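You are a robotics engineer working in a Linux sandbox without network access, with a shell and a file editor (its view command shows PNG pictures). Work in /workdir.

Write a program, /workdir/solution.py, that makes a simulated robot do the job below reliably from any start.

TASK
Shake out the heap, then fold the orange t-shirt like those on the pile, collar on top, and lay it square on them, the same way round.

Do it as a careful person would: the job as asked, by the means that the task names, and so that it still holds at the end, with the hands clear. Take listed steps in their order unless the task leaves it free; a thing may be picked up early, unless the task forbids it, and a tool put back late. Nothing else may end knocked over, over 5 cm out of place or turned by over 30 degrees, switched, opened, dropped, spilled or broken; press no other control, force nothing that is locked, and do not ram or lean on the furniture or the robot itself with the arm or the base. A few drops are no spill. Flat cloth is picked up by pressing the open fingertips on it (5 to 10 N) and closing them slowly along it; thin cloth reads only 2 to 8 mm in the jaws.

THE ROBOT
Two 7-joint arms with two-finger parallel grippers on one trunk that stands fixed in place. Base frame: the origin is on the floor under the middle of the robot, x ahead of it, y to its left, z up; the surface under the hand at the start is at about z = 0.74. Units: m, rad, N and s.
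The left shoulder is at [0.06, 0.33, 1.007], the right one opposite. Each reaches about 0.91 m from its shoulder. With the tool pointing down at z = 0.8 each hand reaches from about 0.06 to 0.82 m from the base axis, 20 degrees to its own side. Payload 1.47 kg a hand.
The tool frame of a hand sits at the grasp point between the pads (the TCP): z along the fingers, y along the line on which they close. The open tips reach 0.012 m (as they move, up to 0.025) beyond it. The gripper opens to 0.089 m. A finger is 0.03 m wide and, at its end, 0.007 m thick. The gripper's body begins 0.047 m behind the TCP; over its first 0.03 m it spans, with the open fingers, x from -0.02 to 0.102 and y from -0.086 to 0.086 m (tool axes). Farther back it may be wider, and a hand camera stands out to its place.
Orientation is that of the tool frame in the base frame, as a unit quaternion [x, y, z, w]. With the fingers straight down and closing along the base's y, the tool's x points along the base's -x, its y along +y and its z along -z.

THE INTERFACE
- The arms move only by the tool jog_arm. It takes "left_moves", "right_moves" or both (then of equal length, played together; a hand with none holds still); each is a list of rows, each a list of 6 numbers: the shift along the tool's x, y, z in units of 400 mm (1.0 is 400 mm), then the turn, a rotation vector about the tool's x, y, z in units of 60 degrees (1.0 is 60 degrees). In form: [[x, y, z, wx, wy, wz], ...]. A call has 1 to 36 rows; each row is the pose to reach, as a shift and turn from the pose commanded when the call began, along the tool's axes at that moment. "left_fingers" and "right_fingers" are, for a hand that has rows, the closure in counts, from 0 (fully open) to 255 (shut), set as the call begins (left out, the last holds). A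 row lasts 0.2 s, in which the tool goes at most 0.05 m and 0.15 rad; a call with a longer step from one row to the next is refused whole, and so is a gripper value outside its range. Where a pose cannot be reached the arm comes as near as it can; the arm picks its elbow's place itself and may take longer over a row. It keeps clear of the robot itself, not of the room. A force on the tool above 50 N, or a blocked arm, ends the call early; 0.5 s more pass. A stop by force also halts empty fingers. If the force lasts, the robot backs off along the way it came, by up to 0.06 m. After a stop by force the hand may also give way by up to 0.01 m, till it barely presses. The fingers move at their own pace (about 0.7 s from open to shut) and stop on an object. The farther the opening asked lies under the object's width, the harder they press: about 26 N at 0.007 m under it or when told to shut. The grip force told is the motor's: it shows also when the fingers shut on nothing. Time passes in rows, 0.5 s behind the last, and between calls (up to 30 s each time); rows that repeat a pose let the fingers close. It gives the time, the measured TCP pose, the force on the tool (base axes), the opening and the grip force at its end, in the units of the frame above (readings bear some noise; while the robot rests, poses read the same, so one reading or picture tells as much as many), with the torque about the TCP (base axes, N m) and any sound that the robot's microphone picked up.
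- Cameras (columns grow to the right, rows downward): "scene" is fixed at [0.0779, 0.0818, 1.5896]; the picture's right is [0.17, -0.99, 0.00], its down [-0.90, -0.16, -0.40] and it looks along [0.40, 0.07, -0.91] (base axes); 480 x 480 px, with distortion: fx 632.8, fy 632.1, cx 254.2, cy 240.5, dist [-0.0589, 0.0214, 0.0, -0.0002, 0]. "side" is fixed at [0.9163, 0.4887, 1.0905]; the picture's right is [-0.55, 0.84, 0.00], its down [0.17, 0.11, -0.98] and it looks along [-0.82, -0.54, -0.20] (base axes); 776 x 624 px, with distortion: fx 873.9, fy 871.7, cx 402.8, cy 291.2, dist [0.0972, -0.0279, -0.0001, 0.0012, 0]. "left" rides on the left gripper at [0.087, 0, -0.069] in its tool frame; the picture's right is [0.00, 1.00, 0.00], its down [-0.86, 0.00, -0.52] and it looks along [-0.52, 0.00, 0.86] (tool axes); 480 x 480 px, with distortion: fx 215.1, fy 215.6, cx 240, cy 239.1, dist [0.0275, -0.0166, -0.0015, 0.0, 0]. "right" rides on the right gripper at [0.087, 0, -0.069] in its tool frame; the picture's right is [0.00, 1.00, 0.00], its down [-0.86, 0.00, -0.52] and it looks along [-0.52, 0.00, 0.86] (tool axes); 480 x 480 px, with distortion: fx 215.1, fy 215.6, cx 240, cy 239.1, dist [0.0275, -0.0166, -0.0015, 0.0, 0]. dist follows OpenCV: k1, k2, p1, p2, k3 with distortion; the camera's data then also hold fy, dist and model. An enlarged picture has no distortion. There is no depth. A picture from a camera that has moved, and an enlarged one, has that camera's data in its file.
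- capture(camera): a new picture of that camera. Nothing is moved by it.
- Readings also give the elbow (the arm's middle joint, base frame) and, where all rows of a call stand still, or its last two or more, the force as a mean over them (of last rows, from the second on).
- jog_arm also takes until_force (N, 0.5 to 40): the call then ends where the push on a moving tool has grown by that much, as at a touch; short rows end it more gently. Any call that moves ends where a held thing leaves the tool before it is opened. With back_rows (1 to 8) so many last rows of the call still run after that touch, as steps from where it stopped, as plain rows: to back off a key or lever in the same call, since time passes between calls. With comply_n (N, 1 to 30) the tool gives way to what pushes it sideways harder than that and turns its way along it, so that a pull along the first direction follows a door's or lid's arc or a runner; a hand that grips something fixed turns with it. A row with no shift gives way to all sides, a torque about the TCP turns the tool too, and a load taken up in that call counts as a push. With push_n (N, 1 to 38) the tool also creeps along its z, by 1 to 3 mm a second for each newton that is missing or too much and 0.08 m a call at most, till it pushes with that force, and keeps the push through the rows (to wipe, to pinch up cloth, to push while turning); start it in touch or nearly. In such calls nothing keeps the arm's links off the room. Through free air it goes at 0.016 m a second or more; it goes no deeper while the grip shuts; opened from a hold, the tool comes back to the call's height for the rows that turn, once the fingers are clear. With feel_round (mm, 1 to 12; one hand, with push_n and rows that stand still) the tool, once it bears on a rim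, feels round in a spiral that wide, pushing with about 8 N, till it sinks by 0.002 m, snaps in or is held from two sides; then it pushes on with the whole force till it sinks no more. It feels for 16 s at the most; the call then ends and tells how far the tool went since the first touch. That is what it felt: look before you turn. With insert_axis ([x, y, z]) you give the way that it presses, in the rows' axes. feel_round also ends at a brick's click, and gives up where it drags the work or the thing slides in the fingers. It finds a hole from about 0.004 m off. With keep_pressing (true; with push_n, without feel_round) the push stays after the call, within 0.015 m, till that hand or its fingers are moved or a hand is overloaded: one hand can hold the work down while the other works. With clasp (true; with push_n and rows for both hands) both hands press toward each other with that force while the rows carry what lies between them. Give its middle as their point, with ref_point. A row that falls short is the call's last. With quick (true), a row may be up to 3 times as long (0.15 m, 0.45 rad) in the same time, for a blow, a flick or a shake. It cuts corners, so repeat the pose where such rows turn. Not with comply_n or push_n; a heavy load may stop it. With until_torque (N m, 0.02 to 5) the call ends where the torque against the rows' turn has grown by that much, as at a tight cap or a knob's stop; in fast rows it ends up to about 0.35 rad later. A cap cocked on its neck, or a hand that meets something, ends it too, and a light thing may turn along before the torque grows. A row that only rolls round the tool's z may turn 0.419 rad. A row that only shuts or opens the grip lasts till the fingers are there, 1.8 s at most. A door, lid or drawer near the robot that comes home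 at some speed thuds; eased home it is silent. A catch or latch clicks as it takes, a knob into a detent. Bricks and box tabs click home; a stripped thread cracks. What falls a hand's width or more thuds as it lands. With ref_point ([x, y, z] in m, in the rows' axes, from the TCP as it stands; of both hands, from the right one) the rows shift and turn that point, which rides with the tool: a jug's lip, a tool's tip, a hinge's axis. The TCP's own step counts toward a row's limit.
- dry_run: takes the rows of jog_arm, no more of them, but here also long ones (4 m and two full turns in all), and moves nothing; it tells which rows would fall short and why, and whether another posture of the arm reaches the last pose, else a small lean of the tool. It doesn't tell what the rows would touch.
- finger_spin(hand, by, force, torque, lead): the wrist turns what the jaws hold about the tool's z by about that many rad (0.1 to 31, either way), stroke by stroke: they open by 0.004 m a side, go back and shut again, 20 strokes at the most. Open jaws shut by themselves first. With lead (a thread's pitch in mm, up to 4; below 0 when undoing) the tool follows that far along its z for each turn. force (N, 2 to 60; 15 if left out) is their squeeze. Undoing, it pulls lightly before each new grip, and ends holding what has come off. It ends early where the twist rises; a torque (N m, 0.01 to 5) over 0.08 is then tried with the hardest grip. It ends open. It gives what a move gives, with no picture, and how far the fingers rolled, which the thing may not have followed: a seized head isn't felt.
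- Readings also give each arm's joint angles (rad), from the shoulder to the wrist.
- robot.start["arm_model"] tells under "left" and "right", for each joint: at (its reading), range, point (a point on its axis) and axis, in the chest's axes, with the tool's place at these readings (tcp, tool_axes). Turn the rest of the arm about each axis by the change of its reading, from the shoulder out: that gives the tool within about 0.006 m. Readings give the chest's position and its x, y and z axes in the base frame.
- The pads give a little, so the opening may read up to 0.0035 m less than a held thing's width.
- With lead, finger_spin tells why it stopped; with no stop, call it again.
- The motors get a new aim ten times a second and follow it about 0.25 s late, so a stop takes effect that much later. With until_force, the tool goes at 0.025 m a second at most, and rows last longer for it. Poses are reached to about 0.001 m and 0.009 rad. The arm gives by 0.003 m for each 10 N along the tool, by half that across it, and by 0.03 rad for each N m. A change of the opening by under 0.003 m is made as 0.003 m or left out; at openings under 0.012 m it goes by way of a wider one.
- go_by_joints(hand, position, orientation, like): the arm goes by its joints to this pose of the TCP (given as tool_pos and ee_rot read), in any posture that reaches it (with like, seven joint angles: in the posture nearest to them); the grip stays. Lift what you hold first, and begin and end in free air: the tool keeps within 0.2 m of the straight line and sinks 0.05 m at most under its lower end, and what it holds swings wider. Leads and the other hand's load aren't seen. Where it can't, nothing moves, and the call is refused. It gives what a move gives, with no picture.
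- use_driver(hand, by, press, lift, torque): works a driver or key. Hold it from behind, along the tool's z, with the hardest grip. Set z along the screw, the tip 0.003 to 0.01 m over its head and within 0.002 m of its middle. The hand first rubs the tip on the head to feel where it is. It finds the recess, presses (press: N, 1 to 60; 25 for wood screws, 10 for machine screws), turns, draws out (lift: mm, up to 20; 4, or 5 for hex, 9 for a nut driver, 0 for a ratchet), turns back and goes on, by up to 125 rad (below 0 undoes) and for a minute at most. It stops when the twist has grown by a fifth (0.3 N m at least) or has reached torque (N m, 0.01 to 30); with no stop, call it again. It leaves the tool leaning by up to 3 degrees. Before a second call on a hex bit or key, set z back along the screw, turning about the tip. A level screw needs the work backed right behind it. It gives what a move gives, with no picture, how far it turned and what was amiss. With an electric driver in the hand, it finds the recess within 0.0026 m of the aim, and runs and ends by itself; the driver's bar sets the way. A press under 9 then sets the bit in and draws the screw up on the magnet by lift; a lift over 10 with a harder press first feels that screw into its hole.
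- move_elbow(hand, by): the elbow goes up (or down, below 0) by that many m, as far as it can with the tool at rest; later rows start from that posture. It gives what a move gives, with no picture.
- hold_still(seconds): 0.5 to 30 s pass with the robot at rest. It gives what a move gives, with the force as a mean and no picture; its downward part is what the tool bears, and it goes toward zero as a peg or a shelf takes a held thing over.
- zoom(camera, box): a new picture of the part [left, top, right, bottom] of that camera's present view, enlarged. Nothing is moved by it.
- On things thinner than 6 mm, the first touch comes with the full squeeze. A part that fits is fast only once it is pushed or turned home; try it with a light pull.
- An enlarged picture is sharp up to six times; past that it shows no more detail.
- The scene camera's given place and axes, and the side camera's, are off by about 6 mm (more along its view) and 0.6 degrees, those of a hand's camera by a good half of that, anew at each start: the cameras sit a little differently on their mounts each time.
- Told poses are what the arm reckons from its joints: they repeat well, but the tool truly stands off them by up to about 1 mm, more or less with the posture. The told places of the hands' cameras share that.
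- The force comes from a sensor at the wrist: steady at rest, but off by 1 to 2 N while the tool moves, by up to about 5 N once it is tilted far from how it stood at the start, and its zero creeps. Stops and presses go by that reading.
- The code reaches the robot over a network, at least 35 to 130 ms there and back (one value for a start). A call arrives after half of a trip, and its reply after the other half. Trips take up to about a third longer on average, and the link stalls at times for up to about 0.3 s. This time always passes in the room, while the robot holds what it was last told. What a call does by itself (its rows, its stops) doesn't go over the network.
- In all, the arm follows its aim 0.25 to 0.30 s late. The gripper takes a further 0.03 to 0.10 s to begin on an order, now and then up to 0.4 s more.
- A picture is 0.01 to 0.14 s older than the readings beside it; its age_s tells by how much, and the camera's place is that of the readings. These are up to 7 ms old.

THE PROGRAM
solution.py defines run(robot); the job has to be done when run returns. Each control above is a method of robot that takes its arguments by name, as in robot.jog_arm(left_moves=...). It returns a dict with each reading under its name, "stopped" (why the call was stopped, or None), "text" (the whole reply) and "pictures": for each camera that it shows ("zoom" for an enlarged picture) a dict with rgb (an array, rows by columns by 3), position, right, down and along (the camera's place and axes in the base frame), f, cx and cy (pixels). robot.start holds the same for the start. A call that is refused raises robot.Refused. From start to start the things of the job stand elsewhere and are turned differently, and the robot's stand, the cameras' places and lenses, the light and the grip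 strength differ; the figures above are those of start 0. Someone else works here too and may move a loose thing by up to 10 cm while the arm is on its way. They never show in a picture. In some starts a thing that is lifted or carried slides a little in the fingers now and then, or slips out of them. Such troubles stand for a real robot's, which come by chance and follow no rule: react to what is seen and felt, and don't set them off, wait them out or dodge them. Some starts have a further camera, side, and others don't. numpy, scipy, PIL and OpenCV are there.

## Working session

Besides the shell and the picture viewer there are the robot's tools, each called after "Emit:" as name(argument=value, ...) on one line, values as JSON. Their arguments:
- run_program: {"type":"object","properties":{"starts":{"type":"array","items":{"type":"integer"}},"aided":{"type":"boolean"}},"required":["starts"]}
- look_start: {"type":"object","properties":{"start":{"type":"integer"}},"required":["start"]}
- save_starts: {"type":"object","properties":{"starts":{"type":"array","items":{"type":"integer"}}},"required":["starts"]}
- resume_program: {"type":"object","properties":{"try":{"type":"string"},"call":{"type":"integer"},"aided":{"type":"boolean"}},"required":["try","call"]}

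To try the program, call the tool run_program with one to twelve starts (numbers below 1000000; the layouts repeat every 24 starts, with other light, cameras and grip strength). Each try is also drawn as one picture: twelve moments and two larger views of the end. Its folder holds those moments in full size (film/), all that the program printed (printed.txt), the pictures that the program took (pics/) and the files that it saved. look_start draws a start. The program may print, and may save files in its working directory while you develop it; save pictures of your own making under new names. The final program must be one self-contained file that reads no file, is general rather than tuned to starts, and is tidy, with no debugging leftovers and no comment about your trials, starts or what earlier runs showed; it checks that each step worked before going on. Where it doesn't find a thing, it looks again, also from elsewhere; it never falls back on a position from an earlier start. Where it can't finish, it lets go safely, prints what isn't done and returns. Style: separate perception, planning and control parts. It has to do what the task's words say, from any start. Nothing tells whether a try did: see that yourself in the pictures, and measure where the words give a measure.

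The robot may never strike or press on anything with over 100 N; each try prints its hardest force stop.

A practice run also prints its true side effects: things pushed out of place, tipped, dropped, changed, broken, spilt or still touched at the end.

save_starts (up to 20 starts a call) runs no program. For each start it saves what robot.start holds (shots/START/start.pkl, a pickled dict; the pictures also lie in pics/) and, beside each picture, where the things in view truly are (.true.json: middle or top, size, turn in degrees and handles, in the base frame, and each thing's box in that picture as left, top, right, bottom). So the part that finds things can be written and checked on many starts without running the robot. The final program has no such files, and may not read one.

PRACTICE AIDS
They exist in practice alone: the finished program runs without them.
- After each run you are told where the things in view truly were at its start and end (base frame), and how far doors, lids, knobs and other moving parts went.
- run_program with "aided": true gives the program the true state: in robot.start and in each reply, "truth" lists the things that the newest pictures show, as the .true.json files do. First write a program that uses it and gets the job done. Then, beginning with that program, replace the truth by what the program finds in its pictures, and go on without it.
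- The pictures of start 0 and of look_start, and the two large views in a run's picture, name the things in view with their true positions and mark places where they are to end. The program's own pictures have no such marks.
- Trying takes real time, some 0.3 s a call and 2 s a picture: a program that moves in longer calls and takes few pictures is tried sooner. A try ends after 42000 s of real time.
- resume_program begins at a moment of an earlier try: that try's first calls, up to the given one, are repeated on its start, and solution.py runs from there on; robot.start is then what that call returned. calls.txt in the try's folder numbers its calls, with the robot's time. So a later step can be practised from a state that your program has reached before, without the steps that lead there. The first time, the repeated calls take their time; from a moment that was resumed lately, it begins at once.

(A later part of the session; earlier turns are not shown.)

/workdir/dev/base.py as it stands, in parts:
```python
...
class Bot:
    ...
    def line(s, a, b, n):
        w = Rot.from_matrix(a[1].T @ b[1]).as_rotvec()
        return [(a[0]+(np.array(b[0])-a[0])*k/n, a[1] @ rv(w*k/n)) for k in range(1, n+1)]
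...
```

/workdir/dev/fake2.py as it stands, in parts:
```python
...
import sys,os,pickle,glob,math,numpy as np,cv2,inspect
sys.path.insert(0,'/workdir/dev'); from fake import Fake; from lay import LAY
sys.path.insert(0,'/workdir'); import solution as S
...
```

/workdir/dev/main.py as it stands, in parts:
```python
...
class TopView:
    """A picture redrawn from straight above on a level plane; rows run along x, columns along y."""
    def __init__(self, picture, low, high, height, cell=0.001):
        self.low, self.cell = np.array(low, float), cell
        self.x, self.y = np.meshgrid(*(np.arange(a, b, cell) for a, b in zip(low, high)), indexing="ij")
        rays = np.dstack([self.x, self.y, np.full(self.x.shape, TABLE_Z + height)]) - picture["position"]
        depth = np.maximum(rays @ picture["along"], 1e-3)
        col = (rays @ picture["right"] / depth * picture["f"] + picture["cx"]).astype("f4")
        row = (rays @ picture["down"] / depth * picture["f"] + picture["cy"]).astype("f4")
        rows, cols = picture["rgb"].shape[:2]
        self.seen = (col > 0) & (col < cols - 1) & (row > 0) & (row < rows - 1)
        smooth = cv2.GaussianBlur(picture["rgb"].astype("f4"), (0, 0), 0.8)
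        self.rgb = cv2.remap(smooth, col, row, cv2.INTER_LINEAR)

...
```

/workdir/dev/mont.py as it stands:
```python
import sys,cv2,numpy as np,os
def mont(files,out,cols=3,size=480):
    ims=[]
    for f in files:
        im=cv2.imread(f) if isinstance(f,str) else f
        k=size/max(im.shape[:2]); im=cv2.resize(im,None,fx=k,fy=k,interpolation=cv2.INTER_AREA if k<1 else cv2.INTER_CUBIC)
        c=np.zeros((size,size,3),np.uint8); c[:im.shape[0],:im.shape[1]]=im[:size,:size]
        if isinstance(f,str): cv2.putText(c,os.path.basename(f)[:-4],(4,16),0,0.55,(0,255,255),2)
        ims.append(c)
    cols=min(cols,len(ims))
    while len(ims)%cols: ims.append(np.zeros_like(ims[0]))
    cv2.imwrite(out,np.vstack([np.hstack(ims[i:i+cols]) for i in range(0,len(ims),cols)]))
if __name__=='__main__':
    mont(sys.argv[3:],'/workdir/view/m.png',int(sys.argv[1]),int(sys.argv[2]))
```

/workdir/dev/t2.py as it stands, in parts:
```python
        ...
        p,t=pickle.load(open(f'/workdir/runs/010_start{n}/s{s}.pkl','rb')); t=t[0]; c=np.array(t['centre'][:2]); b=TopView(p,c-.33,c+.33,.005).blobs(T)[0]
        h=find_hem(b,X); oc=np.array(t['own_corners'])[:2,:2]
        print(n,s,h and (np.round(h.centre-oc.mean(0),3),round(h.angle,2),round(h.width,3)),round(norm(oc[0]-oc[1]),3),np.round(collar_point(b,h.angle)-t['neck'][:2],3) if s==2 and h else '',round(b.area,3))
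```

Emit:
run_program(starts=[0,2,4,5,7,8,9,11,13,14,16,22], aided=true)

```text
start 0: the program ran to its end; ended at 217 s after 209 calls; force stops 0; side effects: none; picture: runs/016_start0/film.png
truly, at the start (base frame, m): orange t-shirt middle [0.394, 0.091, 0.772], its own corners (two of the hem, then the upper outer ends) [[0.414, 0.014, 0.741], [0.392, 0.084, 0.741], [0.482, 0.158, 0.741], [0.329, 0.023, 0.741]], the middle of its top edge [0.401, 0.178, 0.745], 21% lying open; folded orange t-shirt middle [0.497, -0.347, 0.783], turned -79.0 degrees; folded orange t-shirt middle [0.495, -0.351, 0.762], turned -80.0 degrees
truly, at the end (base frame, m): orange t-shirt middle [0.483, -0.34, 0.806], its own corners (two of the hem, then the upper outer ends) [[0.565, -0.242, 0.795], [0.564, -0.387, 0.812], [0.544, -0.326, 0.812], [0.535, -0.346, 0.8]], the middle of its top edge [0.589, -0.316, 0.795], 30% lying open; folded orange t-shirt middle [0.499, -0.34, 0.783], turned -77.0 degrees; folded orange t-shirt middle [0.497, -0.344, 0.762], turned -79.0 degrees; pile board middle [0.494, -0.344, 0.746], turned -78.0 degrees

start 2: the program ran to its end; ended at 43 s after 30 calls; force stops 0; side effects: none; picture: runs/016_start2/film.png
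truly, at the start (base frame, m): orange t-shirt middle [0.481, -0.057, 0.772], its own corners (two of the hem, then the upper outer ends) [[0.48, -0.137, 0.741], [0.477, -0.064, 0.741], [0.583, -0.015, 0.741], [0.4, -0.107, 0.741]], the middle of its top edge [0.509, 0.025, 0.745], 21% lying open; folded orange t-shirt middle [0.553, -0.487, 0.783], turned -119.0 degrees; folded orange t-shirt middle [0.549, -0.488, 0.762], turned -120.0 degrees; pile board middle [0.547, -0.486, 0.746], turned -120.0 degrees
truly, at the end (base frame, m): orange t-shirt middle [0.526, -0.18, 0.751], its own corners (two of the hem, then the upper outer ends) [[0.734, -0.084, 0.742], [0.431, -0.029, 0.746], [0.347, -0.213, 0.703], [0.664, -0.15, 0.758]], the middle of its top edge [0.535, -0.185, 0.742], 47% lying open

start 4: the program ran to its end; ended at 199 s after 189 calls; force stops 0; side effects: tee board was pushed out of place; fair tee is still touched; picture: runs/016_start4/film.png
truly, at the start (base frame, m): orange t-shirt middle [0.378, -0.086, 0.772], its own corners (two of the hem, then the upper outer ends) [[0.394, -0.164, 0.741], [0.376, -0.094, 0.741], [0.469, -0.023, 0.741], [0.31, -0.152, 0.741]], the middle of its top edge [0.388, 0.0, 0.745], 20% lying open; folded orange t-shirt middle [0.415, -0.535, 0.783], turned -74.0 degrees
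truly, at the end (base frame, m): orange t-shirt middle [0.398, -0.396, 0.809], its own corners (two of the hem, then the upper outer ends) [[0.45, -0.329, 0.821], [0.5, -0.415, 0.81], [0.441, -0.356, 0.814], [0.442, -0.352, 0.803]], the middle of its top edge [0.512, -0.389, 0.799], 29% lying open; folded orange t-shirt middle [0.409, -0.396, 0.783], turned -73.0 degrees; folded orange t-shirt middle [0.407, -0.399, 0.762], turned -74.0 degrees; pile board middle [0.404, -0.399, 0.746], turned -74.0 degrees

start 5: the program ran to its end; ended at 42 s after 26 calls; force stops 0; side effects: fair tee is still touched; picture: runs/016_start5/film.png
truly, at the start (base frame, m): orange t-shirt middle [0.634, 0.09, 0.772], its own corners (two of the hem, then the upper outer ends) [[0.654, 0.013, 0.741], [0.632, 0.083, 0.741], [0.722, 0.157, 0.741], [0.569, 0.022, 0.741]], the middle of its top edge [0.641, 0.177, 0.745], 21% lying open
truly, at the end (base frame, m): orange t-shirt middle [0.688, -0.176, 0.755], its own corners (two of the hem, then the upper outer ends) [[0.802, -0.016, 0.749], [0.507, -0.043, 0.75], [0.5, -0.271, 0.745], [0.859, -0.245, 0.76]], the middle of its top edge [0.663, -0.195, 0.741], 52% lying open; folded orange t-shirt middle [0.626, -0.444, 0.783], turned -81.0 degrees; folded orange t-shirt middle [0.624, -0.448, 0.762], turned -82.0 degrees; pile board middle [0.621, -0.448, 0.746], turned -81.0 degrees

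start 7: the program ran to its end; ended at 228 s after 203 calls; force stops 0; side effects: none; picture: runs/016_start7/film.png
truly, at the start (base frame, m): orange t-shirt middle [0.434, -0.052, 0.772], its own corners (two of the hem, then the upper outer ends) [[0.406, -0.126, 0.741], [0.428, -0.056, 0.741], [0.544, -0.047, 0.741], [0.341, -0.07, 0.741]], the middle of its top edge [0.488, 0.016, 0.745], 20% lying open; folded orange t-shirt middle [0.435, -0.423, 0.783], turned -100.0 degrees; folded orange t-shirt middle [0.432, -0.425, 0.762], turned -101.0 degrees; pile board middle [0.429, -0.424, 0.746], turned -100.0 degrees
truly, at the end (base frame, m): orange t-shirt middle [0.43, -0.419, 0.804], its own corners (two of the hem, then the upper outer ends) [[0.539, -0.352, 0.804], [0.471, -0.533, 0.755], [0.502, -0.469, 0.801], [0.491, -0.411, 0.807]], the middle of its top edge [0.544, -0.413, 0.798], 33% lying open; folded orange t-shirt middle [0.439, -0.42, 0.783], turned -98.0 degrees; folded orange t-shirt middle [0.436, -0.422, 0.762], turned -99.0 degrees; pile board middle [0.433, -0.421, 0.746], turned -98.0 degrees

start 8: the program ran to its end; ended at 40 s after 27 calls; force stops 0; side effects: fair tee is still touched; picture: runs/016_start8/film.png
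truly, at the start (base frame, m): orange t-shirt middle [0.517, -0.058, 0.772], its own corners (two of the hem, then the upper outer ends) [[0.515, -0.138, 0.741], [0.513, -0.065, 0.741], [0.619, -0.017, 0.741], [0.436, -0.107, 0.741]], the middle of its top edge [0.546, 0.024, 0.745], 21% lying open
truly, at the end (base frame, m): orange t-shirt middle [0.563, -0.176, 0.761], its own corners (two of the hem, then the upper outer ends) [[0.69, -0.006, 0.742], [0.401, -0.029, 0.747], [0.361, -0.214, 0.795], [0.769, -0.247, 0.758]], the middle of its top edge [0.543, -0.23, 0.742], 53% lying open; folded orange t-shirt middle [0.535, -0.471, 0.783], turned -72.0 degrees; folded orange t-shirt middle [0.533, -0.475, 0.762], turned -73.0 degrees; pile board middle [0.531, -0.475, 0.746], turned -73.0 degrees

start 9: the program ran to its end; ended at 212 s after 213 calls; force stops 0; side effects: none; picture: runs/016_start9/film.png
truly, at the start (base frame, m): orange t-shirt middle [0.424, 0.049, 0.772], its own corners (two of the hem, then the upper outer ends) [[0.441, -0.028, 0.741], [0.422, 0.042, 0.741], [0.514, 0.113, 0.741], [0.357, -0.016, 0.741]], the middle of its top edge [0.434, 0.136, 0.745], 21% lying open; folded orange t-shirt middle [0.494, -0.485, 0.783], turned -93.0 degrees
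truly, at the end (base frame, m): orange t-shirt middle [0.481, -0.47, 0.806], its own corners (two of the hem, then the upper outer ends) [[0.558, -0.415, 0.802], [0.543, -0.55, 0.807], [0.554, -0.475, 0.805], [0.558, -0.475, 0.795]], the middle of its top edge [0.602, -0.471, 0.795], 32% lying open; folded orange t-shirt middle [0.498, -0.476, 0.783], turned -91.0 degrees; folded orange t-shirt middle [0.495, -0.479, 0.762], turned -92.0 degrees; pile board middle [0.492, -0.478, 0.746], turned -92.0 degrees

start 11: the program ran to its end; ended at 40 s after 27 calls; force stops 0; side effects: fair tee is still touched; picture: runs/016_start11/film.png
truly, at the start (base frame, m): orange t-shirt middle [0.598, 0.012, 0.772], its own corners (two of the hem, then the upper outer ends) [[0.6, -0.067, 0.741], [0.594, 0.005, 0.741], [0.698, 0.059, 0.741], [0.519, -0.04, 0.741]], the middle of its top edge [0.623, 0.095, 0.745], 20% lying open; folded orange t-shirt middle [0.651, -0.478, 0.783], turned -107.0 degrees
truly, at the end (base frame, m): orange t-shirt middle [0.657, -0.193, 0.767], its own corners (two of the hem, then the upper outer ends) [[0.784, -0.031, 0.742], [0.492, -0.054, 0.745], [0.445, -0.257, 0.79], [0.855, -0.264, 0.763]], the middle of its top edge [0.643, -0.221, 0.742], 49% lying open; folded orange t-shirt middle [0.651, -0.478, 0.783], turned -107.0 degrees; folded orange t-shirt middle [0.648, -0.48, 0.762], turned -108.0 degrees; pile board middle [0.645, -0.479, 0.746], turned -107.0 degrees

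start 13: the program ran to its end; ended at 221 s after 203 calls; force stops 0; side effects: none; picture: runs/016_start13/film.png
truly, at the start (base frame, m): orange t-shirt middle [0.509, -0.079, 0.772], its own corners (two of the hem, then the upper outer ends) [[0.543, -0.151, 0.741], [0.508, -0.086, 0.741], [0.582, 0.004, 0.741], [0.458, -0.158, 0.741]], the middle of its top edge [0.499, 0.007, 0.745], 20% lying open; folded orange t-shirt middle [0.551, -0.483, 0.783], turned -114.0 degrees; folded orange t-shirt middle [0.547, -0.485, 0.762], turned -115.0 degrees; pile board middle [0.544, -0.483, 0.746], turned -114.0 degrees
truly, at the end (base frame, m): orange t-shirt middle [0.542, -0.468, 0.807], its own corners (two of the hem, then the upper outer ends) [[0.628, -0.454, 0.802], [0.583, -0.56, 0.811], [0.596, -0.489, 0.812], [0.599, -0.503, 0.803]], the middle of its top edge [0.653, -0.498, 0.795], 31% lying open; folded orange t-shirt middle [0.552, -0.479, 0.783], turned -112.0 degrees; folded orange t-shirt middle [0.548, -0.481, 0.762], turned -114.0 degrees; pile board middle [0.546, -0.48, 0.746], turned -113.0 degrees

start 14: the program ran to its end; ended at 38 s after 25 calls; force stops 0; side effects: fair tee is still touched; picture: runs/016_start14/film.png
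truly, at the start (base frame, m): orange t-shirt middle [0.463, -0.087, 0.772], its own corners (two of the hem, then the upper outer ends) [[0.448, -0.165, 0.741], [0.458, -0.093, 0.741], [0.57, -0.062, 0.741], [0.375, -0.122, 0.741]], the middle of its top edge [0.504, -0.011, 0.745], 21% lying open; folded orange t-shirt middle [0.509, -0.467, 0.783], turned -107.0 degrees; folded orange t-shirt middle [0.505, -0.469, 0.762], turned -108.0 degrees; pile board middle [0.503, -0.468, 0.746], turned -108.0 degrees
truly, at the end (base frame, m): orange t-shirt middle [0.541, -0.189, 0.759], its own corners (two of the hem, then the upper outer ends) [[0.679, -0.03, 0.742], [0.387, -0.048, 0.746], [0.376, -0.214, 0.777], [0.747, -0.242, 0.763]], the middle of its top edge [0.531, -0.244, 0.742], 50% lying open; folded orange t-shirt middle [0.509, -0.467, 0.783], turned -107.0 degrees; pile board middle [0.503, -0.468, 0.746], turned -108.0 degrees; folded orange t-shirt middle [0.505, -0.469, 0.762], turned -108.0 degrees

start 16: the program ran to its end; ended at 41 s after 25 calls; force stops 0; side effects: fair tee is still touched; picture: runs/016_start16/film.png
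truly, at the start (base frame, m): orange t-shirt middle [0.475, 0.053, 0.772], its own corners (two of the hem, then the upper outer ends) [[0.483, -0.026, 0.741], [0.471, 0.046, 0.741], [0.571, 0.106, 0.741], [0.4, -0.006, 0.741]], the middle of its top edge [0.494, 0.137, 0.745], 21% lying open; folded orange t-shirt middle [0.497, -0.404, 0.783], turned -75.0 degrees; folded orange t-shirt middle [0.496, -0.408, 0.762], turned -76.0 degrees; pile board middle [0.493, -0.408, 0.746], turned -76.0 degrees
truly, at the end (base frame, m): orange t-shirt middle [0.568, -0.121, 0.762], its own corners (two of the hem, then the upper outer ends) [[0.687, 0.056, 0.742], [0.392, 0.011, 0.745], [0.357, -0.183, 0.777], [0.775, -0.173, 0.762]], the middle of its top edge [0.571, -0.195, 0.742], 54% lying open; folded orange t-shirt middle [0.497, -0.404, 0.783], turned -75.0 degrees; folded orange t-shirt middle [0.496, -0.408, 0.762], turned -76.0 degrees; pile board middle [0.493, -0.408, 0.746], turned -76.0 degrees

start 22: the program ran to its end; ended at 42 s after 27 calls; force stops 0; side effects: fair tee is still touched; picture: runs/016_start22/film.png
truly, at the start (base frame, m): orange t-shirt middle [0.623, -0.131, 0.772], its own corners (two of the hem, then the upper outer ends) [[0.62, -0.21, 0.741], [0.619, -0.138, 0.741], [0.726, -0.092, 0.741], [0.541, -0.178, 0.741]], the middle of its top edge [0.654, -0.05, 0.745], 20% lying open; folded orange t-shirt middle [0.63, -0.511, 0.783], turned -98.0 degrees
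truly, at the end (base frame, m): orange t-shirt middle [0.669, -0.21, 0.754], its own corners (two of the hem, then the upper outer ends) [[0.771, -0.027, 0.742], [0.483, -0.086, 0.746], [0.502, -0.314, 0.75], [0.849, -0.277, 0.755]], the middle of its top edge [0.661, -0.249, 0.742], 53% lying open; folded orange t-shirt middle [0.63, -0.511, 0.783], turned -98.0 degrees; folded orange t-shirt middle [0.627, -0.514, 0.762], turned -100.0 degrees; pile board middle [0.624, -0.513, 0.746], turned -99.0 degrees
```

```bash
cd /workdir; for n in 0 2 4 5 7 8 9 11 13 14 16 22; do echo "== $n"; grep -E "STOP|REFUSED" runs/016_start$n/log.txt | cut -c1-250; tail -2 runs/016_start$n/log.txt | cut -c1-200; done; grep -h PIC runs/016_start0/log.txt | cut -c1-70; ls runs/016_start0 | head -30
```

```text
== 0
   STOP stopped in row 1 (left hand): the force on the tool changed by as much as was asked; the commanded pose now lies on the row's line, as far along as the tool got | t: 67.2 left_tool_pos: [0.489, 0.1768, 1.24] left_ee_rot: [0.685, 0.685, 0.177,
REFUSED go_by_joints EXPERIMENT/fold_sides/fold_under/pinch_in_line/pinch/right_elbows it found no way there; nothing moved
  = folded_box ('box', [0.491, -0.341], [0.253, 0.231, 0.226]) []
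END ok
== 2
<run_path>.Trouble: the hem did not come free

== 4
   STOP stopped in row 1 (left hand): the force on the tool changed by as much as was asked; the commanded pose now lies on the row's line, as far along as the tool got | t: 71.7 left_tool_pos: [0.4901, 0.0687, 1.2428] left_ee_rot: [0.817, 0.522, 0.2
   STOP None | t: 198.2 left_tool_pos: [0.2891, -0.349, 0.843] left_ee_rot: [0.581, 0.804, 0.052, 0.114] left_force: [-0.2, 0.0, 0.2] left_moment: [0.02, -0.04, -0.01] left_finger_gap: 0.0039 left_grip_force: 27.8 left_joint angles: [1.634, 1.028, -0
<run_path>.Trouble: an arm could not reach

== 5
   STOP None | t: 42.2 left_tool_pos: [0.4559, -0.1906, 0.8232] left_ee_rot: [0.953, 0.127, -0.001, 0.274] left_force: [0.6, 0.3, 1.0] left_mean force: [2.04, 0.36, 1.01] left_moment: [0.05, 0.09, -0.1] left_finger_gap: 0.0304 left_grip_force: 0.0 le
<run_path>.Trouble: an arm could not reach

== 7
   STOP stopped in row 1 (left hand): the force on the tool changed by as much as was asked; the commanded pose now lies on the row's line, as far along as the tool got | t: 72.9 left_tool_pos: [0.4884, 0.066, 1.2415] left_ee_rot: [0.788, 0.563, 0.20
  = folded_box ('box', [0.436, -0.424], [-1.681, 0.237, 0.231]) []
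END ok
== 8
   STOP None | t: 38.9 left_tool_pos: [0.3658, -0.2028, 0.8144] left_ee_rot: [0.955, 0.117, -0.01, 0.272] left_force: [1.5, 0.7, -0.4] left_mean force: [1.7, 0.65, -0.28] left_moment: [-0.04, 0.01, 0.06] left_finger_gap: 0.03 left_grip_force: 0.5 lef
<run_path>.Trouble: an arm could not reach

== 9
   STOP stopped in row 1 (left hand): the force on the tool changed by as much as was asked; the commanded pose now lies on the row's line, as far along as the tool got | t: 29.3 left_tool_pos: [0.4927, 0.2007, 1.1631] left_ee_rot: [0.984, 0.097, 0.1
   STOP stopped in row 1 (right hand): the force on the tool changed by as much as was asked; the commanded pose now lies on the row's line, as far along as the tool got | t: 73.9 left_tool_pos: [0.4884, 0.1253, 1.2419] left_ee_rot: [0.685, 0.685, 0.
  = folded_box ('box', [0.483, -0.469], [-0.012, 0.24, 0.222]) []
END ok
== 11
   STOP None | t: 39.0 left_tool_pos: [0.4488, -0.2167, 0.8234] left_ee_rot: [0.954, 0.125, -0.002, 0.273] left_force: [1.7, 0.3, -0.3] left_mean force: [2.34, 0.12, -0.19] left_moment: [-0.03, 0.01, 0.05] left_finger_gap: 0.0304 left_grip_force: 0.1
<run_path>.Trouble: an arm could not reach

== 13
   STOP stopped in row 2 (right hand): the force on the tool changed by as much as was asked; the commanded pose now lies on the row's line, as far along as the tool got | t: 32.0 left_tool_pos: [0.4937, 0.1451, 1.1623] left_ee_rot: [0.984, 0.097, 0.
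   STOP stopped in row 1 (right hand): the force on the tool changed by as much as was asked; the commanded pose now lies on the row's line, as far along as the tool got | t: 76.8 left_tool_pos: [0.4889, 0.0641, 1.2418] left_ee_rot: [0.684, 0.687, 0.
  = folded_box ('box', [0.548, -0.472], [-0.349, 0.234, 0.22]) []
END ok
== 14
   STOP None | t: 37.7 left_tool_pos: [0.3718, -0.2079, 0.8193] left_ee_rot: [0.953, 0.127, 0.001, 0.273] left_force: [0.1, -0.1, 0.1] left_mean force: [0.5, -0.04, 0.02] left_moment: [0.05, 0.0, 0.0] left_finger_gap: 0.03 left_grip_force: 0.0 left_j
<run_path>.Trouble: an arm could not reach

== 16
   STOP None | t: 40.8 left_tool_pos: [0.3664, -0.145, 0.8197] left_ee_rot: [0.953, 0.12, -0.005, 0.279] left_force: [1.6, -0.8, 0.1] left_mean force: [1.96, -0.87, -0.22] left_moment: [0.13, 0.05, 0.0] left_finger_gap: 0.0301 left_grip_force: 0.1 le
<run_path>.Trouble: an arm could not reach

== 22
   STOP None | t: 41.9 left_tool_pos: [0.4498, -0.2303, 0.8246] left_ee_rot: [0.953, 0.119, -0.003, 0.278] left_force: [0.3, -0.1, -0.1] left_mean force: [0.73, 0.09, -0.07] left_moment: [0.0, 0.05, -0.02] left_finger_gap: 0.0296 left_grip_force: 0.0
<run_path>.Trouble: an arm could not reach

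2 PIC v01 EXPERIMENT/survey/picture [('orange t-shirt', [0.394, 0.091,
3 PIC v02 EXPERIMENT/survey/picture [('orange t-shirt', [0.394, 0.091,
5 PIC v03 EXPERIMENT/survey/see_pile/cloth_at/look/picture [('orange t
7 PIC v04 EXPERIMENT/cloth_at/look/picture [('orange t-shirt', [0.394,
30 PIC v05 EXPERIMENT/shake_by_ends/cloth_at/look/picture [('orange t-
65 PIC v06 EXPERIMENT/shake_by_hem/cloth_at/look/picture [('orange t-s
107 PIC v07 EXPERIMENT/fold_sides/fold_under/cloth_at/look/picture [('
158 PIC v08 EXPERIMENT/fold_sides/fold_under/cloth_at/look/picture [('
160 PIC v09 EXPERIMENT/see_pile/cloth_at/look/picture [('orange t-shir
171 PIC v10 EXPERIMENT/push_pile/see_pile/cloth_at/look/picture [('ora
195 PIC v11 EXPERIMENT/lay_on_pile/look/picture [('orange t-shirt', [0
206 PIC v12 EXPERIMENT/push_pile/see_pile/cloth_at/look/picture [('ora
calls.txt
end_scene.jpg
end_side.jpg
f011_scene.jpg
f011_side.jpg
f014_scene.jpg
f014_side.jpg
f017_scene.jpg
f017_side.jpg
f020_scene.jpg
f020_side.jpg
f023_scene.jpg
f023_side.jpg
f026_scene.jpg
f026_side.jpg
f031_scene.jpg
f031_side.jpg
f036_scene.jpg
f036_side.jpg
f039_scene.jpg
f039_side.jpg
f042_scene.jpg
f042_side.jpg
f045_scene.jpg
f045_side.jpg
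f048_scene.jpg
f048_side.jpg
f051_scene.jpg
f051_side.jpg
f054_scene.jpg
```

```bash
cd /workdir && cat > dev/ov.py <<'E'
"""ov.py cols size half pkls : top views (x up, y left) with truth marks"""
import pickle,sys,numpy as np,cv2
sys.path.insert(0,'/workdir/dev')
from main import TopView
from mont import mont
def ov(f,half=0.3,c=None,mark=True,z=None):
    p,t=pickle.load(open(f,'rb'))
    h=[x for x in (t or []) if x['name']=='orange t-shirt']
    if c is None:
        if h: c=np.array(h[0]['centre'][:2])
        else:
            a=np.array(p['along']); c=(np.array(p['position'])+a*(0.75-p['position'][2])/a[2])[:2]
    if z is None: z=max(0.005,h[0]['centre'][2]-0.745) if h else 0.005
    res=half/240
    im=TopView(p,c-half,c+half,z,res).rgb[::-1,::-1,::-1].clip(0,255).astype('u1').copy()
    if h and mark:
        for n,q in zip(('h0','h1','s2','s3','n'),h[0]['own_corners']+[h[0]['neck']]):
            q=(int((c[1]+half-q[1])/res),int((c[0]+half-q[0])/res)); cv2.circle(im,q,3,(0,255,0),-1); cv2.putText(im,n,q,0,.6,(0,255,0),1)
    cv2.line(im,(8,472),(8+int(.1/res),472),(0,0,0),2)
    cv2.putText(im,f.split('/')[-2].replace('start','')+' '+f.split('/')[-1][:-4],(4,20),0,.7,(0,255,255),2)
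    return im
if __name__=='__main__':
    mont([ov(f,float(sys.argv[3])) for f in sys.argv[4:]],'/workdir/view/m.png',int(sys.argv[1]),int(sys.argv[2]))
E
python3 dev/ov.py 5 380 0.28 $(for v in 05 06 07 08; do for n in 0 4 7 9 13; do echo runs/016_start$n/v$v.pkl; done; done)
```

```text
(no output)
```

View /workdir/view/m.png

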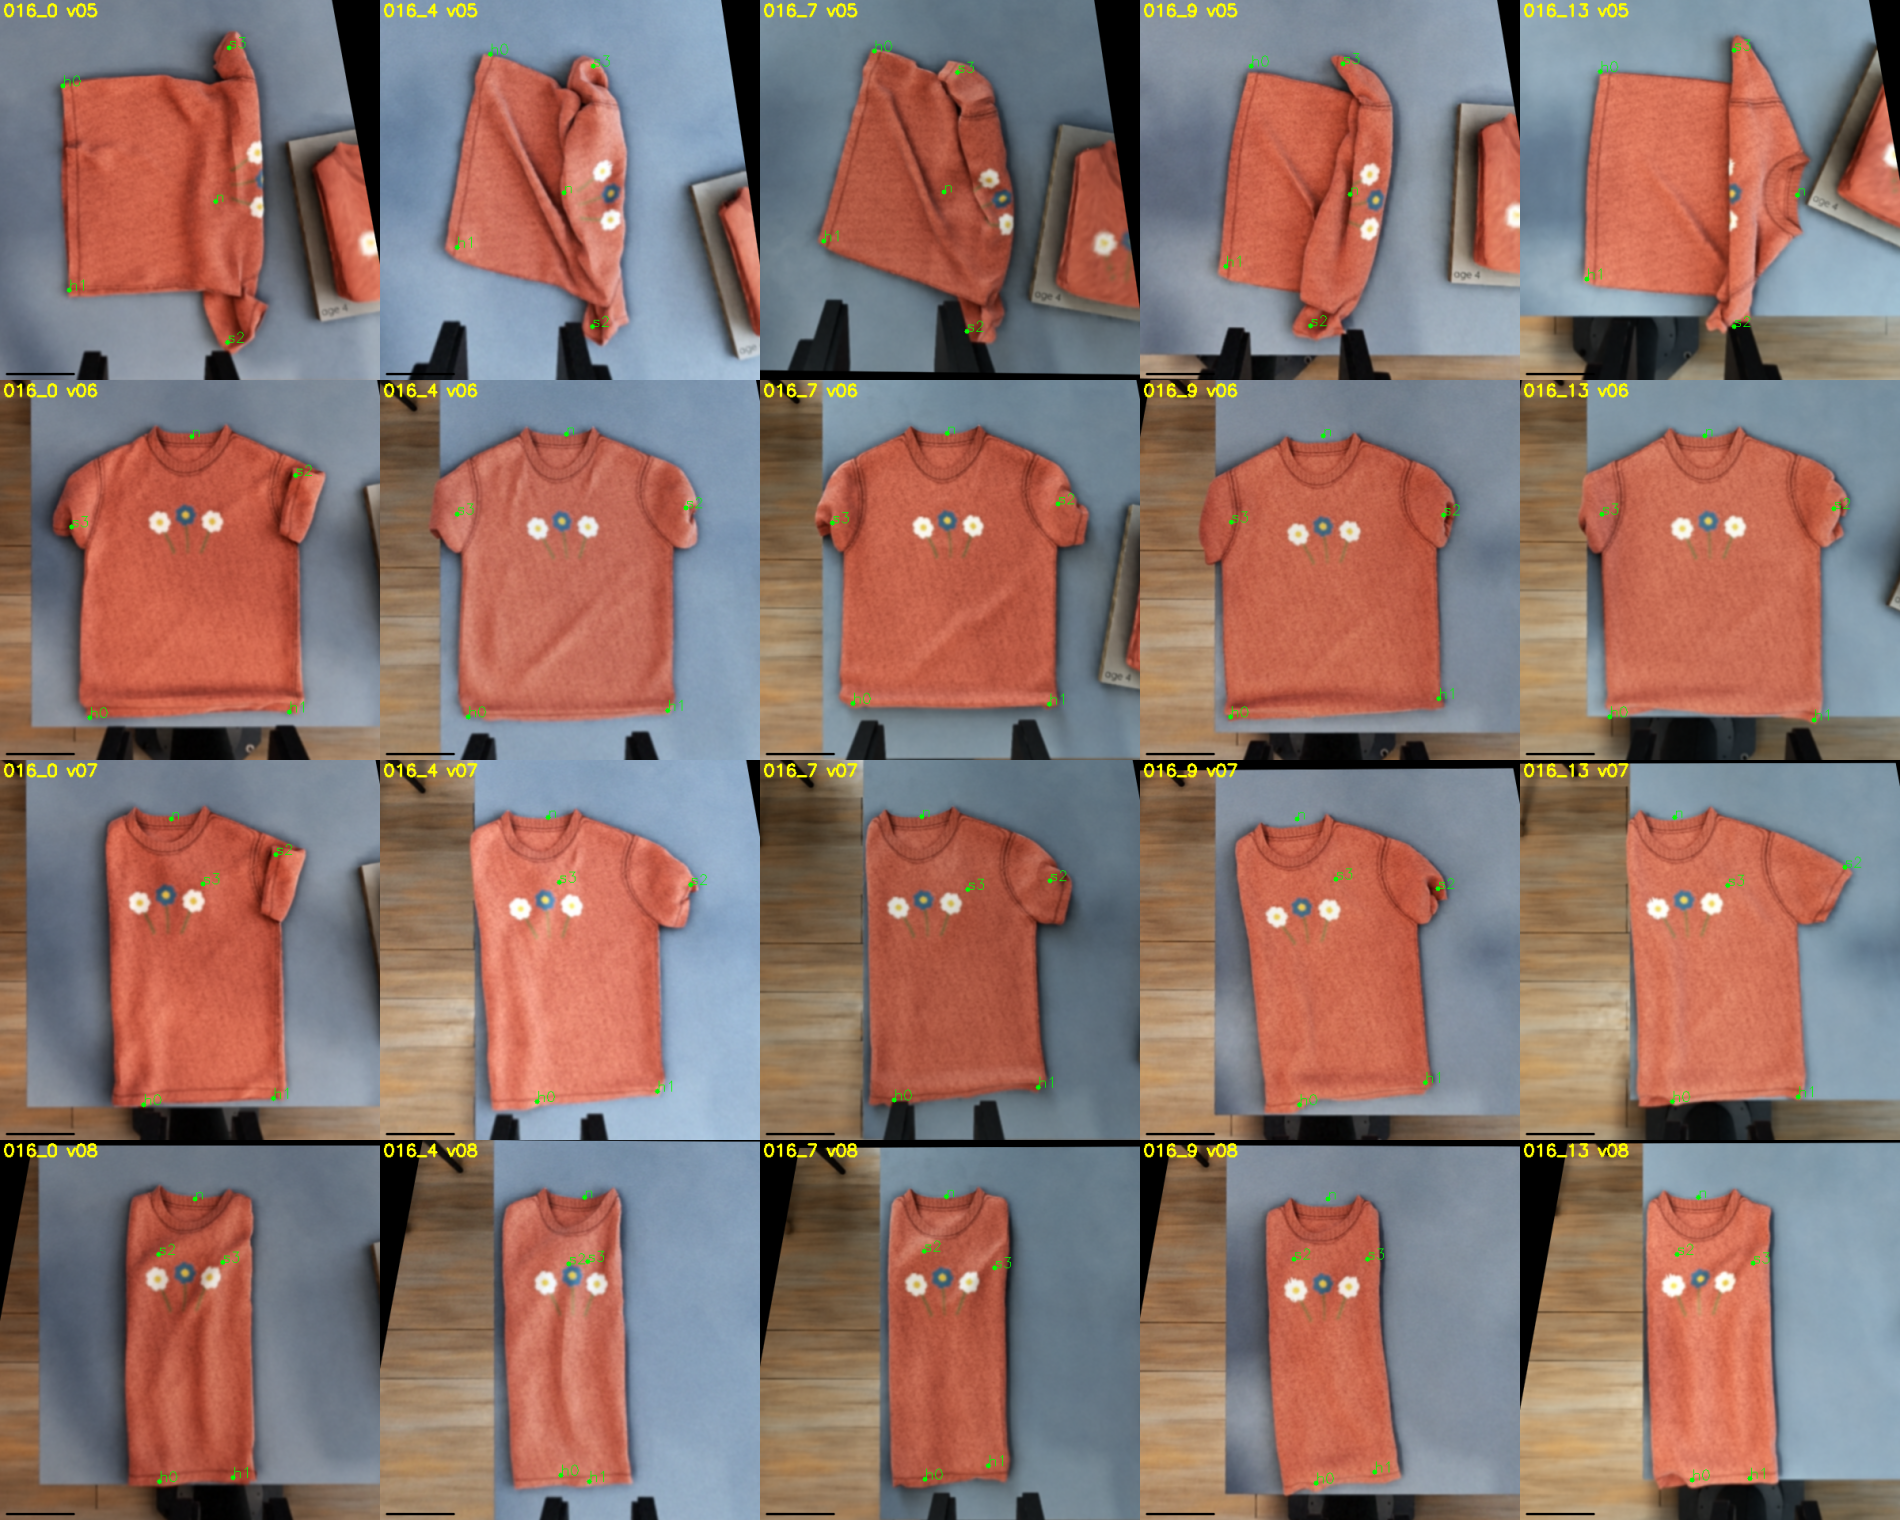

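```bash
cd /workdir && python3 dev/ov.py 4 450 0.17 $(for v in 11 12; do for n in 0 7 9 13; do echo runs/016_start$n/v$v.pkl; done; done); ls runs/016_start9/film
```

```text
00_0s.png
01_31s.png
02_59s.png
03_82s.png
04_106s.png
05_123s.png
06_146s.png
07_152s.png
08_168s.png
09_185s.png
10_204s.png
11_212s.png
```

View /workdir/view/m.png

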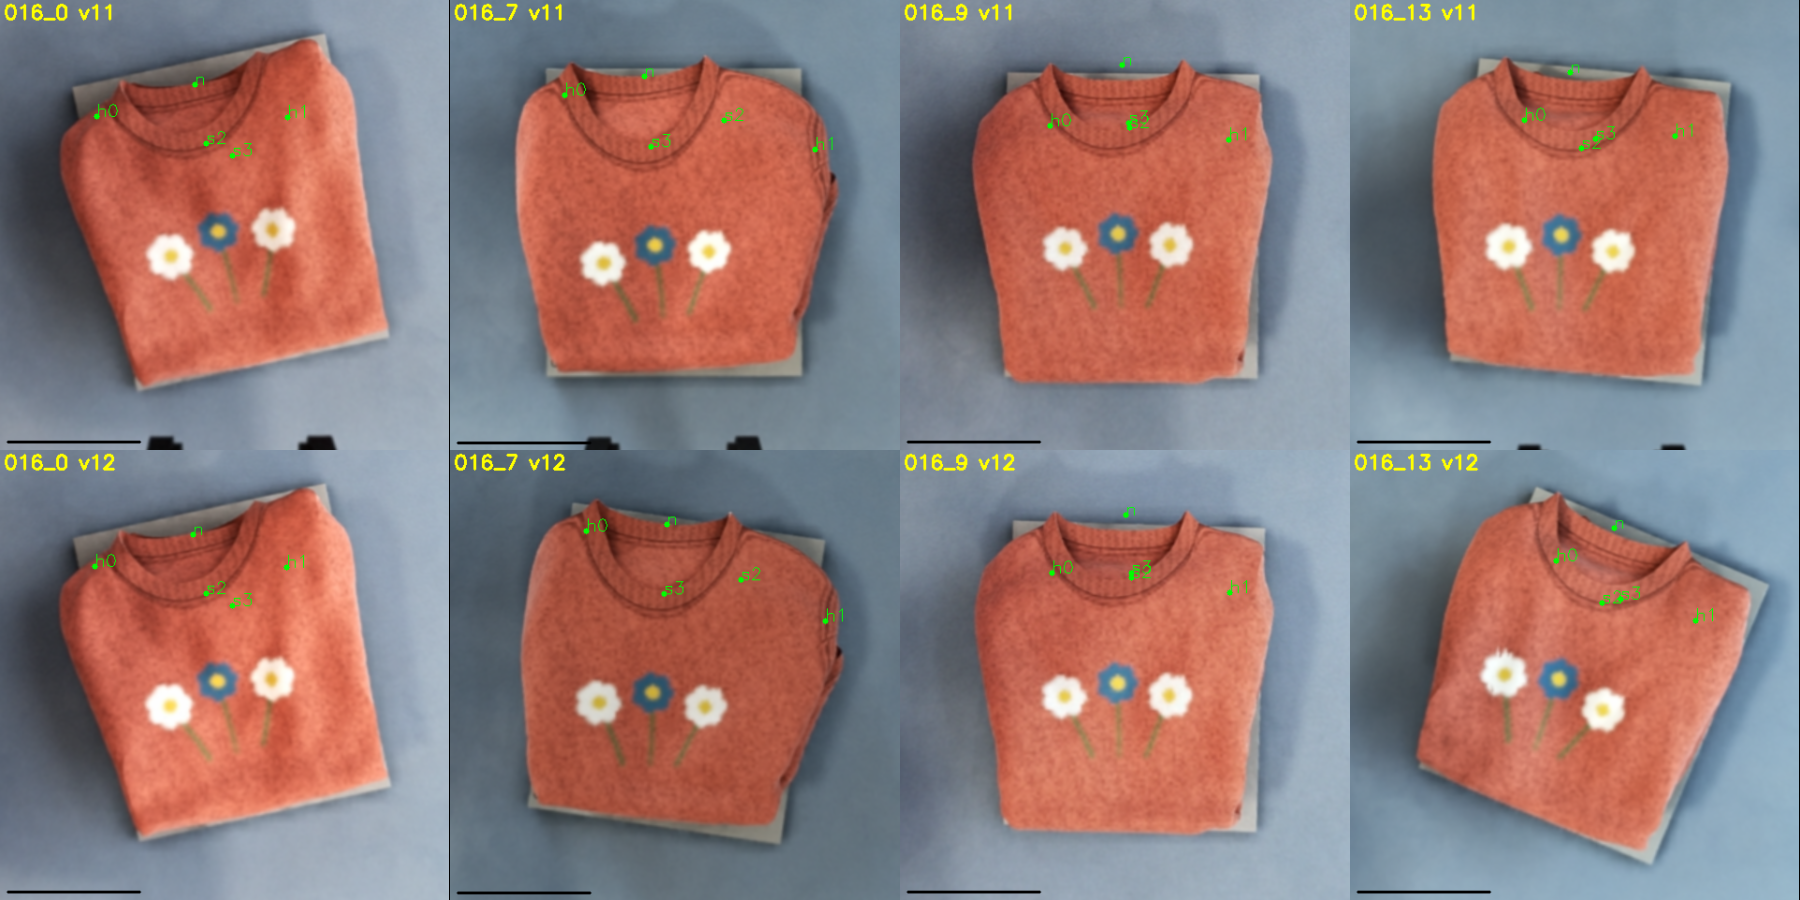

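```bash
cd /workdir && grep -E "lay_on_pile" runs/016_start0/log.txt | cut -c1-220 | sed 's/EXPERIMENT.//'; for n in 0 7 9 13 4; do ls runs/016_start$n/*side.jpg 2>/dev/null | tail -8 | tr '\n' ' '; echo; done; grep PIC runs/016_start0/log.txt | tail -3; python3 -c "
import pickle;p,t=pickle.load(open('runs/016_start0/v12.pkl','rb'));print(t)"
```

```text
172 t178 lay_on_pile/move  |L [0.462, 0.2, 0.964] F[-0.0, 0.0, 0.0] g19.4 q3 0.6 q7 1.6 |R [0.463, -0.11, 0.964] F[-0.0, 0.0, 0.0] g88.9 q3 0.4 q7 1.9
175 t179 lay_on_pile/pinch/move  |L [0.462, 0.12, 0.838] F[0.0, 0.0, -0.0] g40.3 q3 0.8 q7 2.0 |R [0.463, -0.031, 0.838] F[0.0, 0.0, 1.0] g40.3 q3 0.5 q7 2.2
176 t182 lay_on_pile/pinch/right_elbows go_by_joints |L [0.463, 0.12, 0.837] F[-0.0, -0.0, -0.0] g40.3 q3 -0.5 q7 1.8
177 t183 lay_on_pile/pinch/move  |L [0.463, 0.121, 0.769] F[-0.0, 1.0, 4.0] g40.3 q3 -0.4 q7 1.7 |R [0.463, -0.03, 0.768] F[-0.0, -0.0, 2.0] g40.3 q3 0.4 q7 2.2
178 t184 lay_on_pile/pinch/move  |R [0.463, -0.03, 0.768] F[-0.0, -0.0, 4.0] g40.7 q3 0.4 q7 2.2
179 t190 lay_on_pile/pinch/grip  |L [0.463, 0.12, 0.77] F[0.0, 0.0, 4.0] g7.2 q3 -0.4 q7 1.6 |R [0.463, -0.03, 0.768] F[0.0, -0.0, 4.0] g6.5 q3 0.4 q7 2.2
182 t194 lay_on_pile/move  |L [0.586, -0.198, 1.064] F[-1.0, 0.0, -0.0] g6.5 q3 -0.4 q7 2.6 |R [0.625, -0.353, 1.066] F[0.0, 0.0, 0.0] g6.1 q3 0.1 q7 1.1
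185 t197 lay_on_pile/move  |L [0.37, -0.255, 0.839] F[-1.0, -0.0, 0.0] g6.5 q3 -0.4 q7 2.9 |R [0.406, -0.405, 0.839] F[0.0, 0.0, 0.0] g6.1 q3 -0.0 q7 0.7
188 t199 lay_on_pile/grip  |L [0.37, -0.255, 0.839] F[-1.0, -0.0, 0.0] g25.6 q3 -0.4 q7 2.9 |R [0.407, -0.405, 0.839] F[0.0, 0.0, 0.0] g25.2 q3 -0.0 q7 0.7
191 t200 lay_on_pile/move  |L [0.337, -0.233, 0.939] F[-1.0, 0.0, 0.0] g25.6 q3 -0.4 q7 3.0 |R [0.373, -0.444, 0.939] F[0.0, 0.0, 0.0] g25.2 q3 -0.1 q7 0.7
194 t204 lay_on_pile/look/move  |L [0.417, 0.116, 1.064] F[-0.0, -0.0, -0.0] g25.6 q3 -0.7 q7 0.8 |R [0.399, -0.304, 1.074] F[0.0, -0.0, 0.0] g25.2 q3 0.1 q7 0.0
195 PIC v11 lay_on_pile/look/picture [('orange t-shirt', [0.477, -0.303, 0.806], ''), ('folded orange t-shirt', [0.493, -0.304, 0.783], [0.189, 0.229, 0.021]), ('folded orange t-shirt', [0.491, -0.307, 0.762],
runs/016_start0/f179_side.jpg runs/016_start0/f182_side.jpg runs/016_start0/f185_side.jpg runs/016_start0/f188_side.jpg runs/016_start0/f191_side.jpg runs/016_start0/f196_side.jpg runs/016_start0/f199_side.jpg runs/016_start0/f202_side.jpg 
runs/016_start7/f174_side.jpg runs/016_start7/f177_side.jpg runs/016_start7/f180_side.jpg runs/016_start7/f183_side.jpg runs/016_start7/f186_side.jpg runs/016_start7/f191_side.jpg runs/016_start7/f194_side.jpg runs/016_start7/f197_side.jpg 
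runs/016_start9/f184_side.jpg runs/016_start9/f187_side.jpg runs/016_start9/f190_side.jpg runs/016_start9/f193_side.jpg runs/016_start9/f196_side.jpg runs/016_start9/f201_side.jpg runs/016_start9/f204_side.jpg runs/016_start9/f207_side.jpg 
runs/016_start13/f174_side.jpg runs/016_start13/f177_side.jpg runs/016_start13/f180_side.jpg runs/016_start13/f183_side.jpg runs/016_start13/f186_side.jpg runs/016_start13/f191_side.jpg runs/016_start13/f194_side.jpg runs/016_start13/f197_side.jpg 
runs/016_start4/f155_side.jpg runs/016_start4/f162_side.jpg runs/016_start4/f165_side.jpg runs/016_start4/f168_side.jpg runs/016_start4/f173_side.jpg runs/016_start4/f179_side.jpg runs/016_start4/f182_side.jpg runs/016_start4/f185_side.jpg 
171 PIC v10 EXPERIMENT/push_pile/see_pile/cloth_at/look/picture [('orange t-shirt', [0.481, 0.045, 0.748], ''), ('folded orange t-shirt', [0.493, -0.304, 0.783], [0.189, 0.229, 0.021]), ('folded orange t-shirt', [0.491, -0.307, 0.762], [0.189, 0.229, 0.021])]
195 PIC v11 EXPERIMENT/lay_on_pile/look/picture [('orange t-shirt', [0.477, -0.303, 0.806], ''), ('folded orange t-shirt', [0.493, -0.304, 0.783], [0.189, 0.229, 0.021]), ('folded orange t-shirt', [0.491, -0.307, 0.762], [0.189, 0.229, 0.021])]
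206 PIC v12 EXPERIMENT/push_pile/see_pile/cloth_at/look/picture [('orange t-shirt', [0.483, -0.34, 0.806], ''), ('folded orange t-shirt', [0.499, -0.34, 0.783], [0.189, 0.229, 0.021]), ('folded orange t-shirt', [0.497, -0.344, 0.762], [0.189, 0.229, 0.021])]
[{'name': 'orange t-shirt', 'centre': [0.483, -0.34, 0.806], 'corners': [[0.608, -0.401, 0.828], [0.549, -0.215, 0.792], [0.364, -0.28, 0.815], [0.407, -0.456, 0.815]], 'top_z': 0.835, 'own_corners': [[0.565, -0.242, 0.795], [0.564, -0.387, 0.812], [0.544, -0.326, 0.812], [0.535, -0.346, 0.8]], 'lies_open': 0.3, 'neck': [0.589, -0.316, 0.795]}, {'name': 'folded orange t-shirt', 'centre': [0.499, -0.34, 0.783], 'size': [0.189, 0.229, 0.021], 'yaw': -77.0, 'tilt': 0, 'foot_top_z': [0.773, 0.793]}, {'name': 'folded orange t-shirt', 'centre': [0.497, -0.344, 0.762], 'size': [0.189, 0.229, 0.021], 'yaw': -79.0, 'tilt': 0, 'foot_top_z': [0.752, 0.773]}, {'name': 'pile board', 'centre': [0.494, -0.344, 0.746], 'size': [0.22, 0.265, 0.012], 'yaw': -78.0, 'tilt': 0, 'foot_top_z': [0.74, 0.752]}]
```

View /workdir/runs/016_start9/film.png

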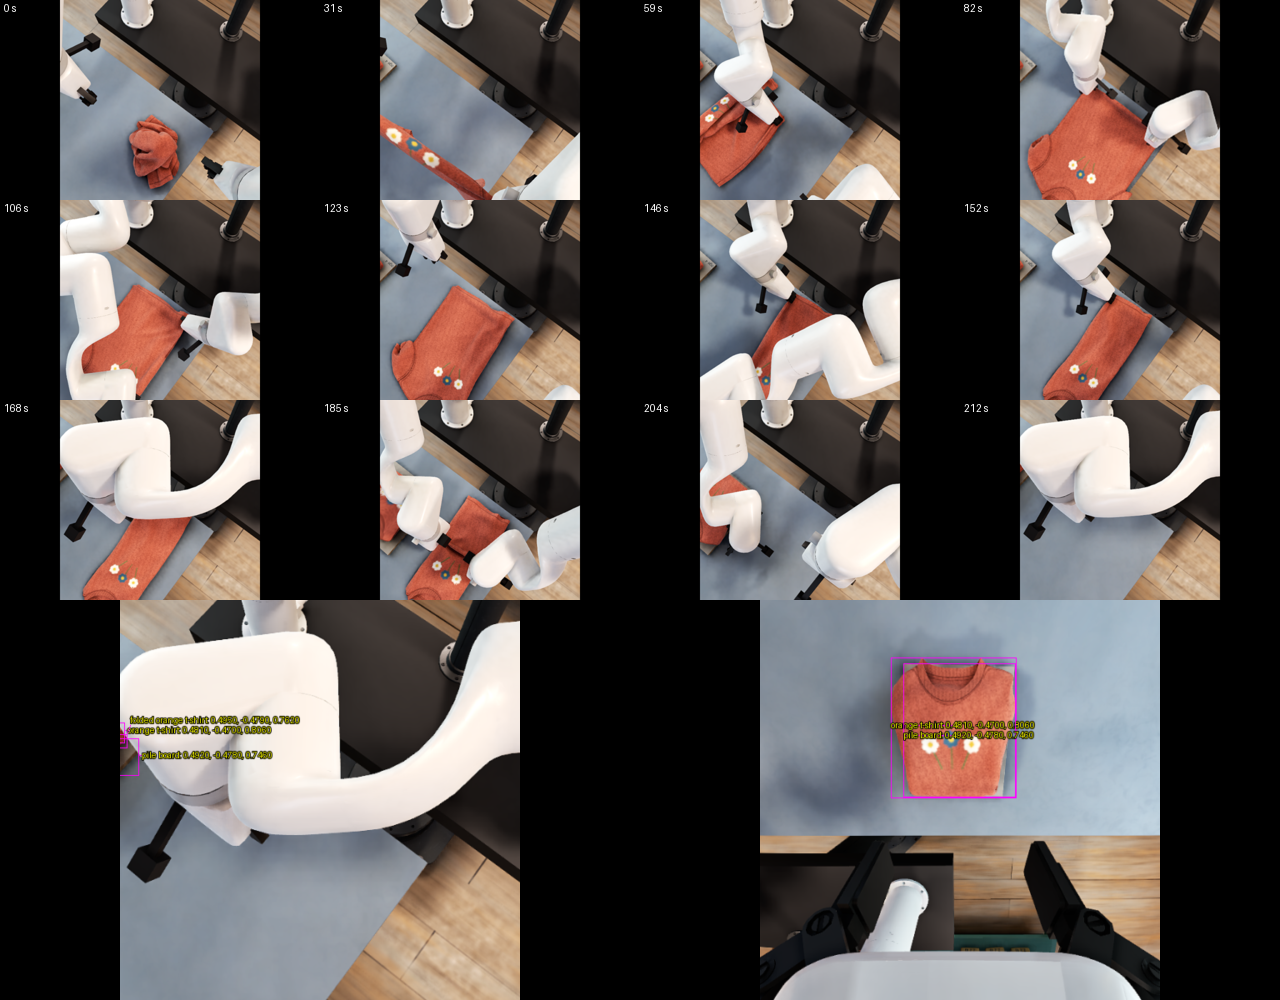

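```bash
cd /workdir && python3 dev/mont.py 4 480 runs/016_start0/{f182,f185,f191,end}_side.jpg runs/016_start7/{f177,f180,f186,end}_side.jpg runs/016_start13/{f177,f180,f186,end}_side.jpg; cat > dev/fin.py <<'E'
import sys,pickle,glob,numpy as np,math
for d in sys.argv[1:]:
    fs=sorted(glob.glob(d+'/v*.pkl')); p,t=pickle.load(open(fs[-1],'rb'))
    s=[x for x in t if x['name']=='orange t-shirt']; P=[x for x in t if x['name'].startswith('folded')]
    if not s or not P: continue
    s=s[0];P=max(P,key=lambda x:x['centre'][2]); a=math.radians(P['yaw']+90); M=np.array([[math.cos(a),-math.sin(a)],[math.sin(a),math.cos(a)]])
    f=lambda q:' '.join('(%d,%d,%d)'%(*((np.array(v[:2])-P['centre'][:2])@M*1000),v[2]*1000-793) for v in q)
    print(d.split('/')[-1],'c',f([s['centre']]),'top',round(s['top_z']*1000-793),'corners',f(s['corners']),'hem',f(s['own_corners'][:2]),'cuff',f(s['own_corners'][2:]),'neck',f([s['neck']]),s['lies_open'])
E
python3 dev/fin.py runs/016_start{0,7,9,13}
```

```text
016_start0 c (-15,3,13) top 42 corners (92,-83,35) (76,110,-1) (-118,88,22) (-115,-92,22) hem (86,80,2) (52,-60,19) cuff (46,3,19) (33,-13,7) neck (93,3,2) 0.3
016_start7 c (-9,0,11) top 33 corners (77,112,6) (-116,84,22) (-105,-87,15) (78,-111,0) hem (89,81,11) (47,-107,-38) cuff (69,-39,8) (50,16,14) neck (103,21,5) 0.33
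016_start9 c (-17,5,13) top 36 corners (89,-98,13) (76,119,-13) (-123,85,10) (-116,-85,12) hem (58,62,9) (46,-73,14) cuff (55,1,12) (59,2,2) neck (103,6,2) 0.32
016_start13 c (-13,6,14) top 37 corners (75,122,-6) (-113,95,16) (-112,-88,21) (86,-91,18) hem (61,51,9) (59,-63,18) cuff (44,7,19) (52,-4,10) neck (100,20,2) 0.31
```

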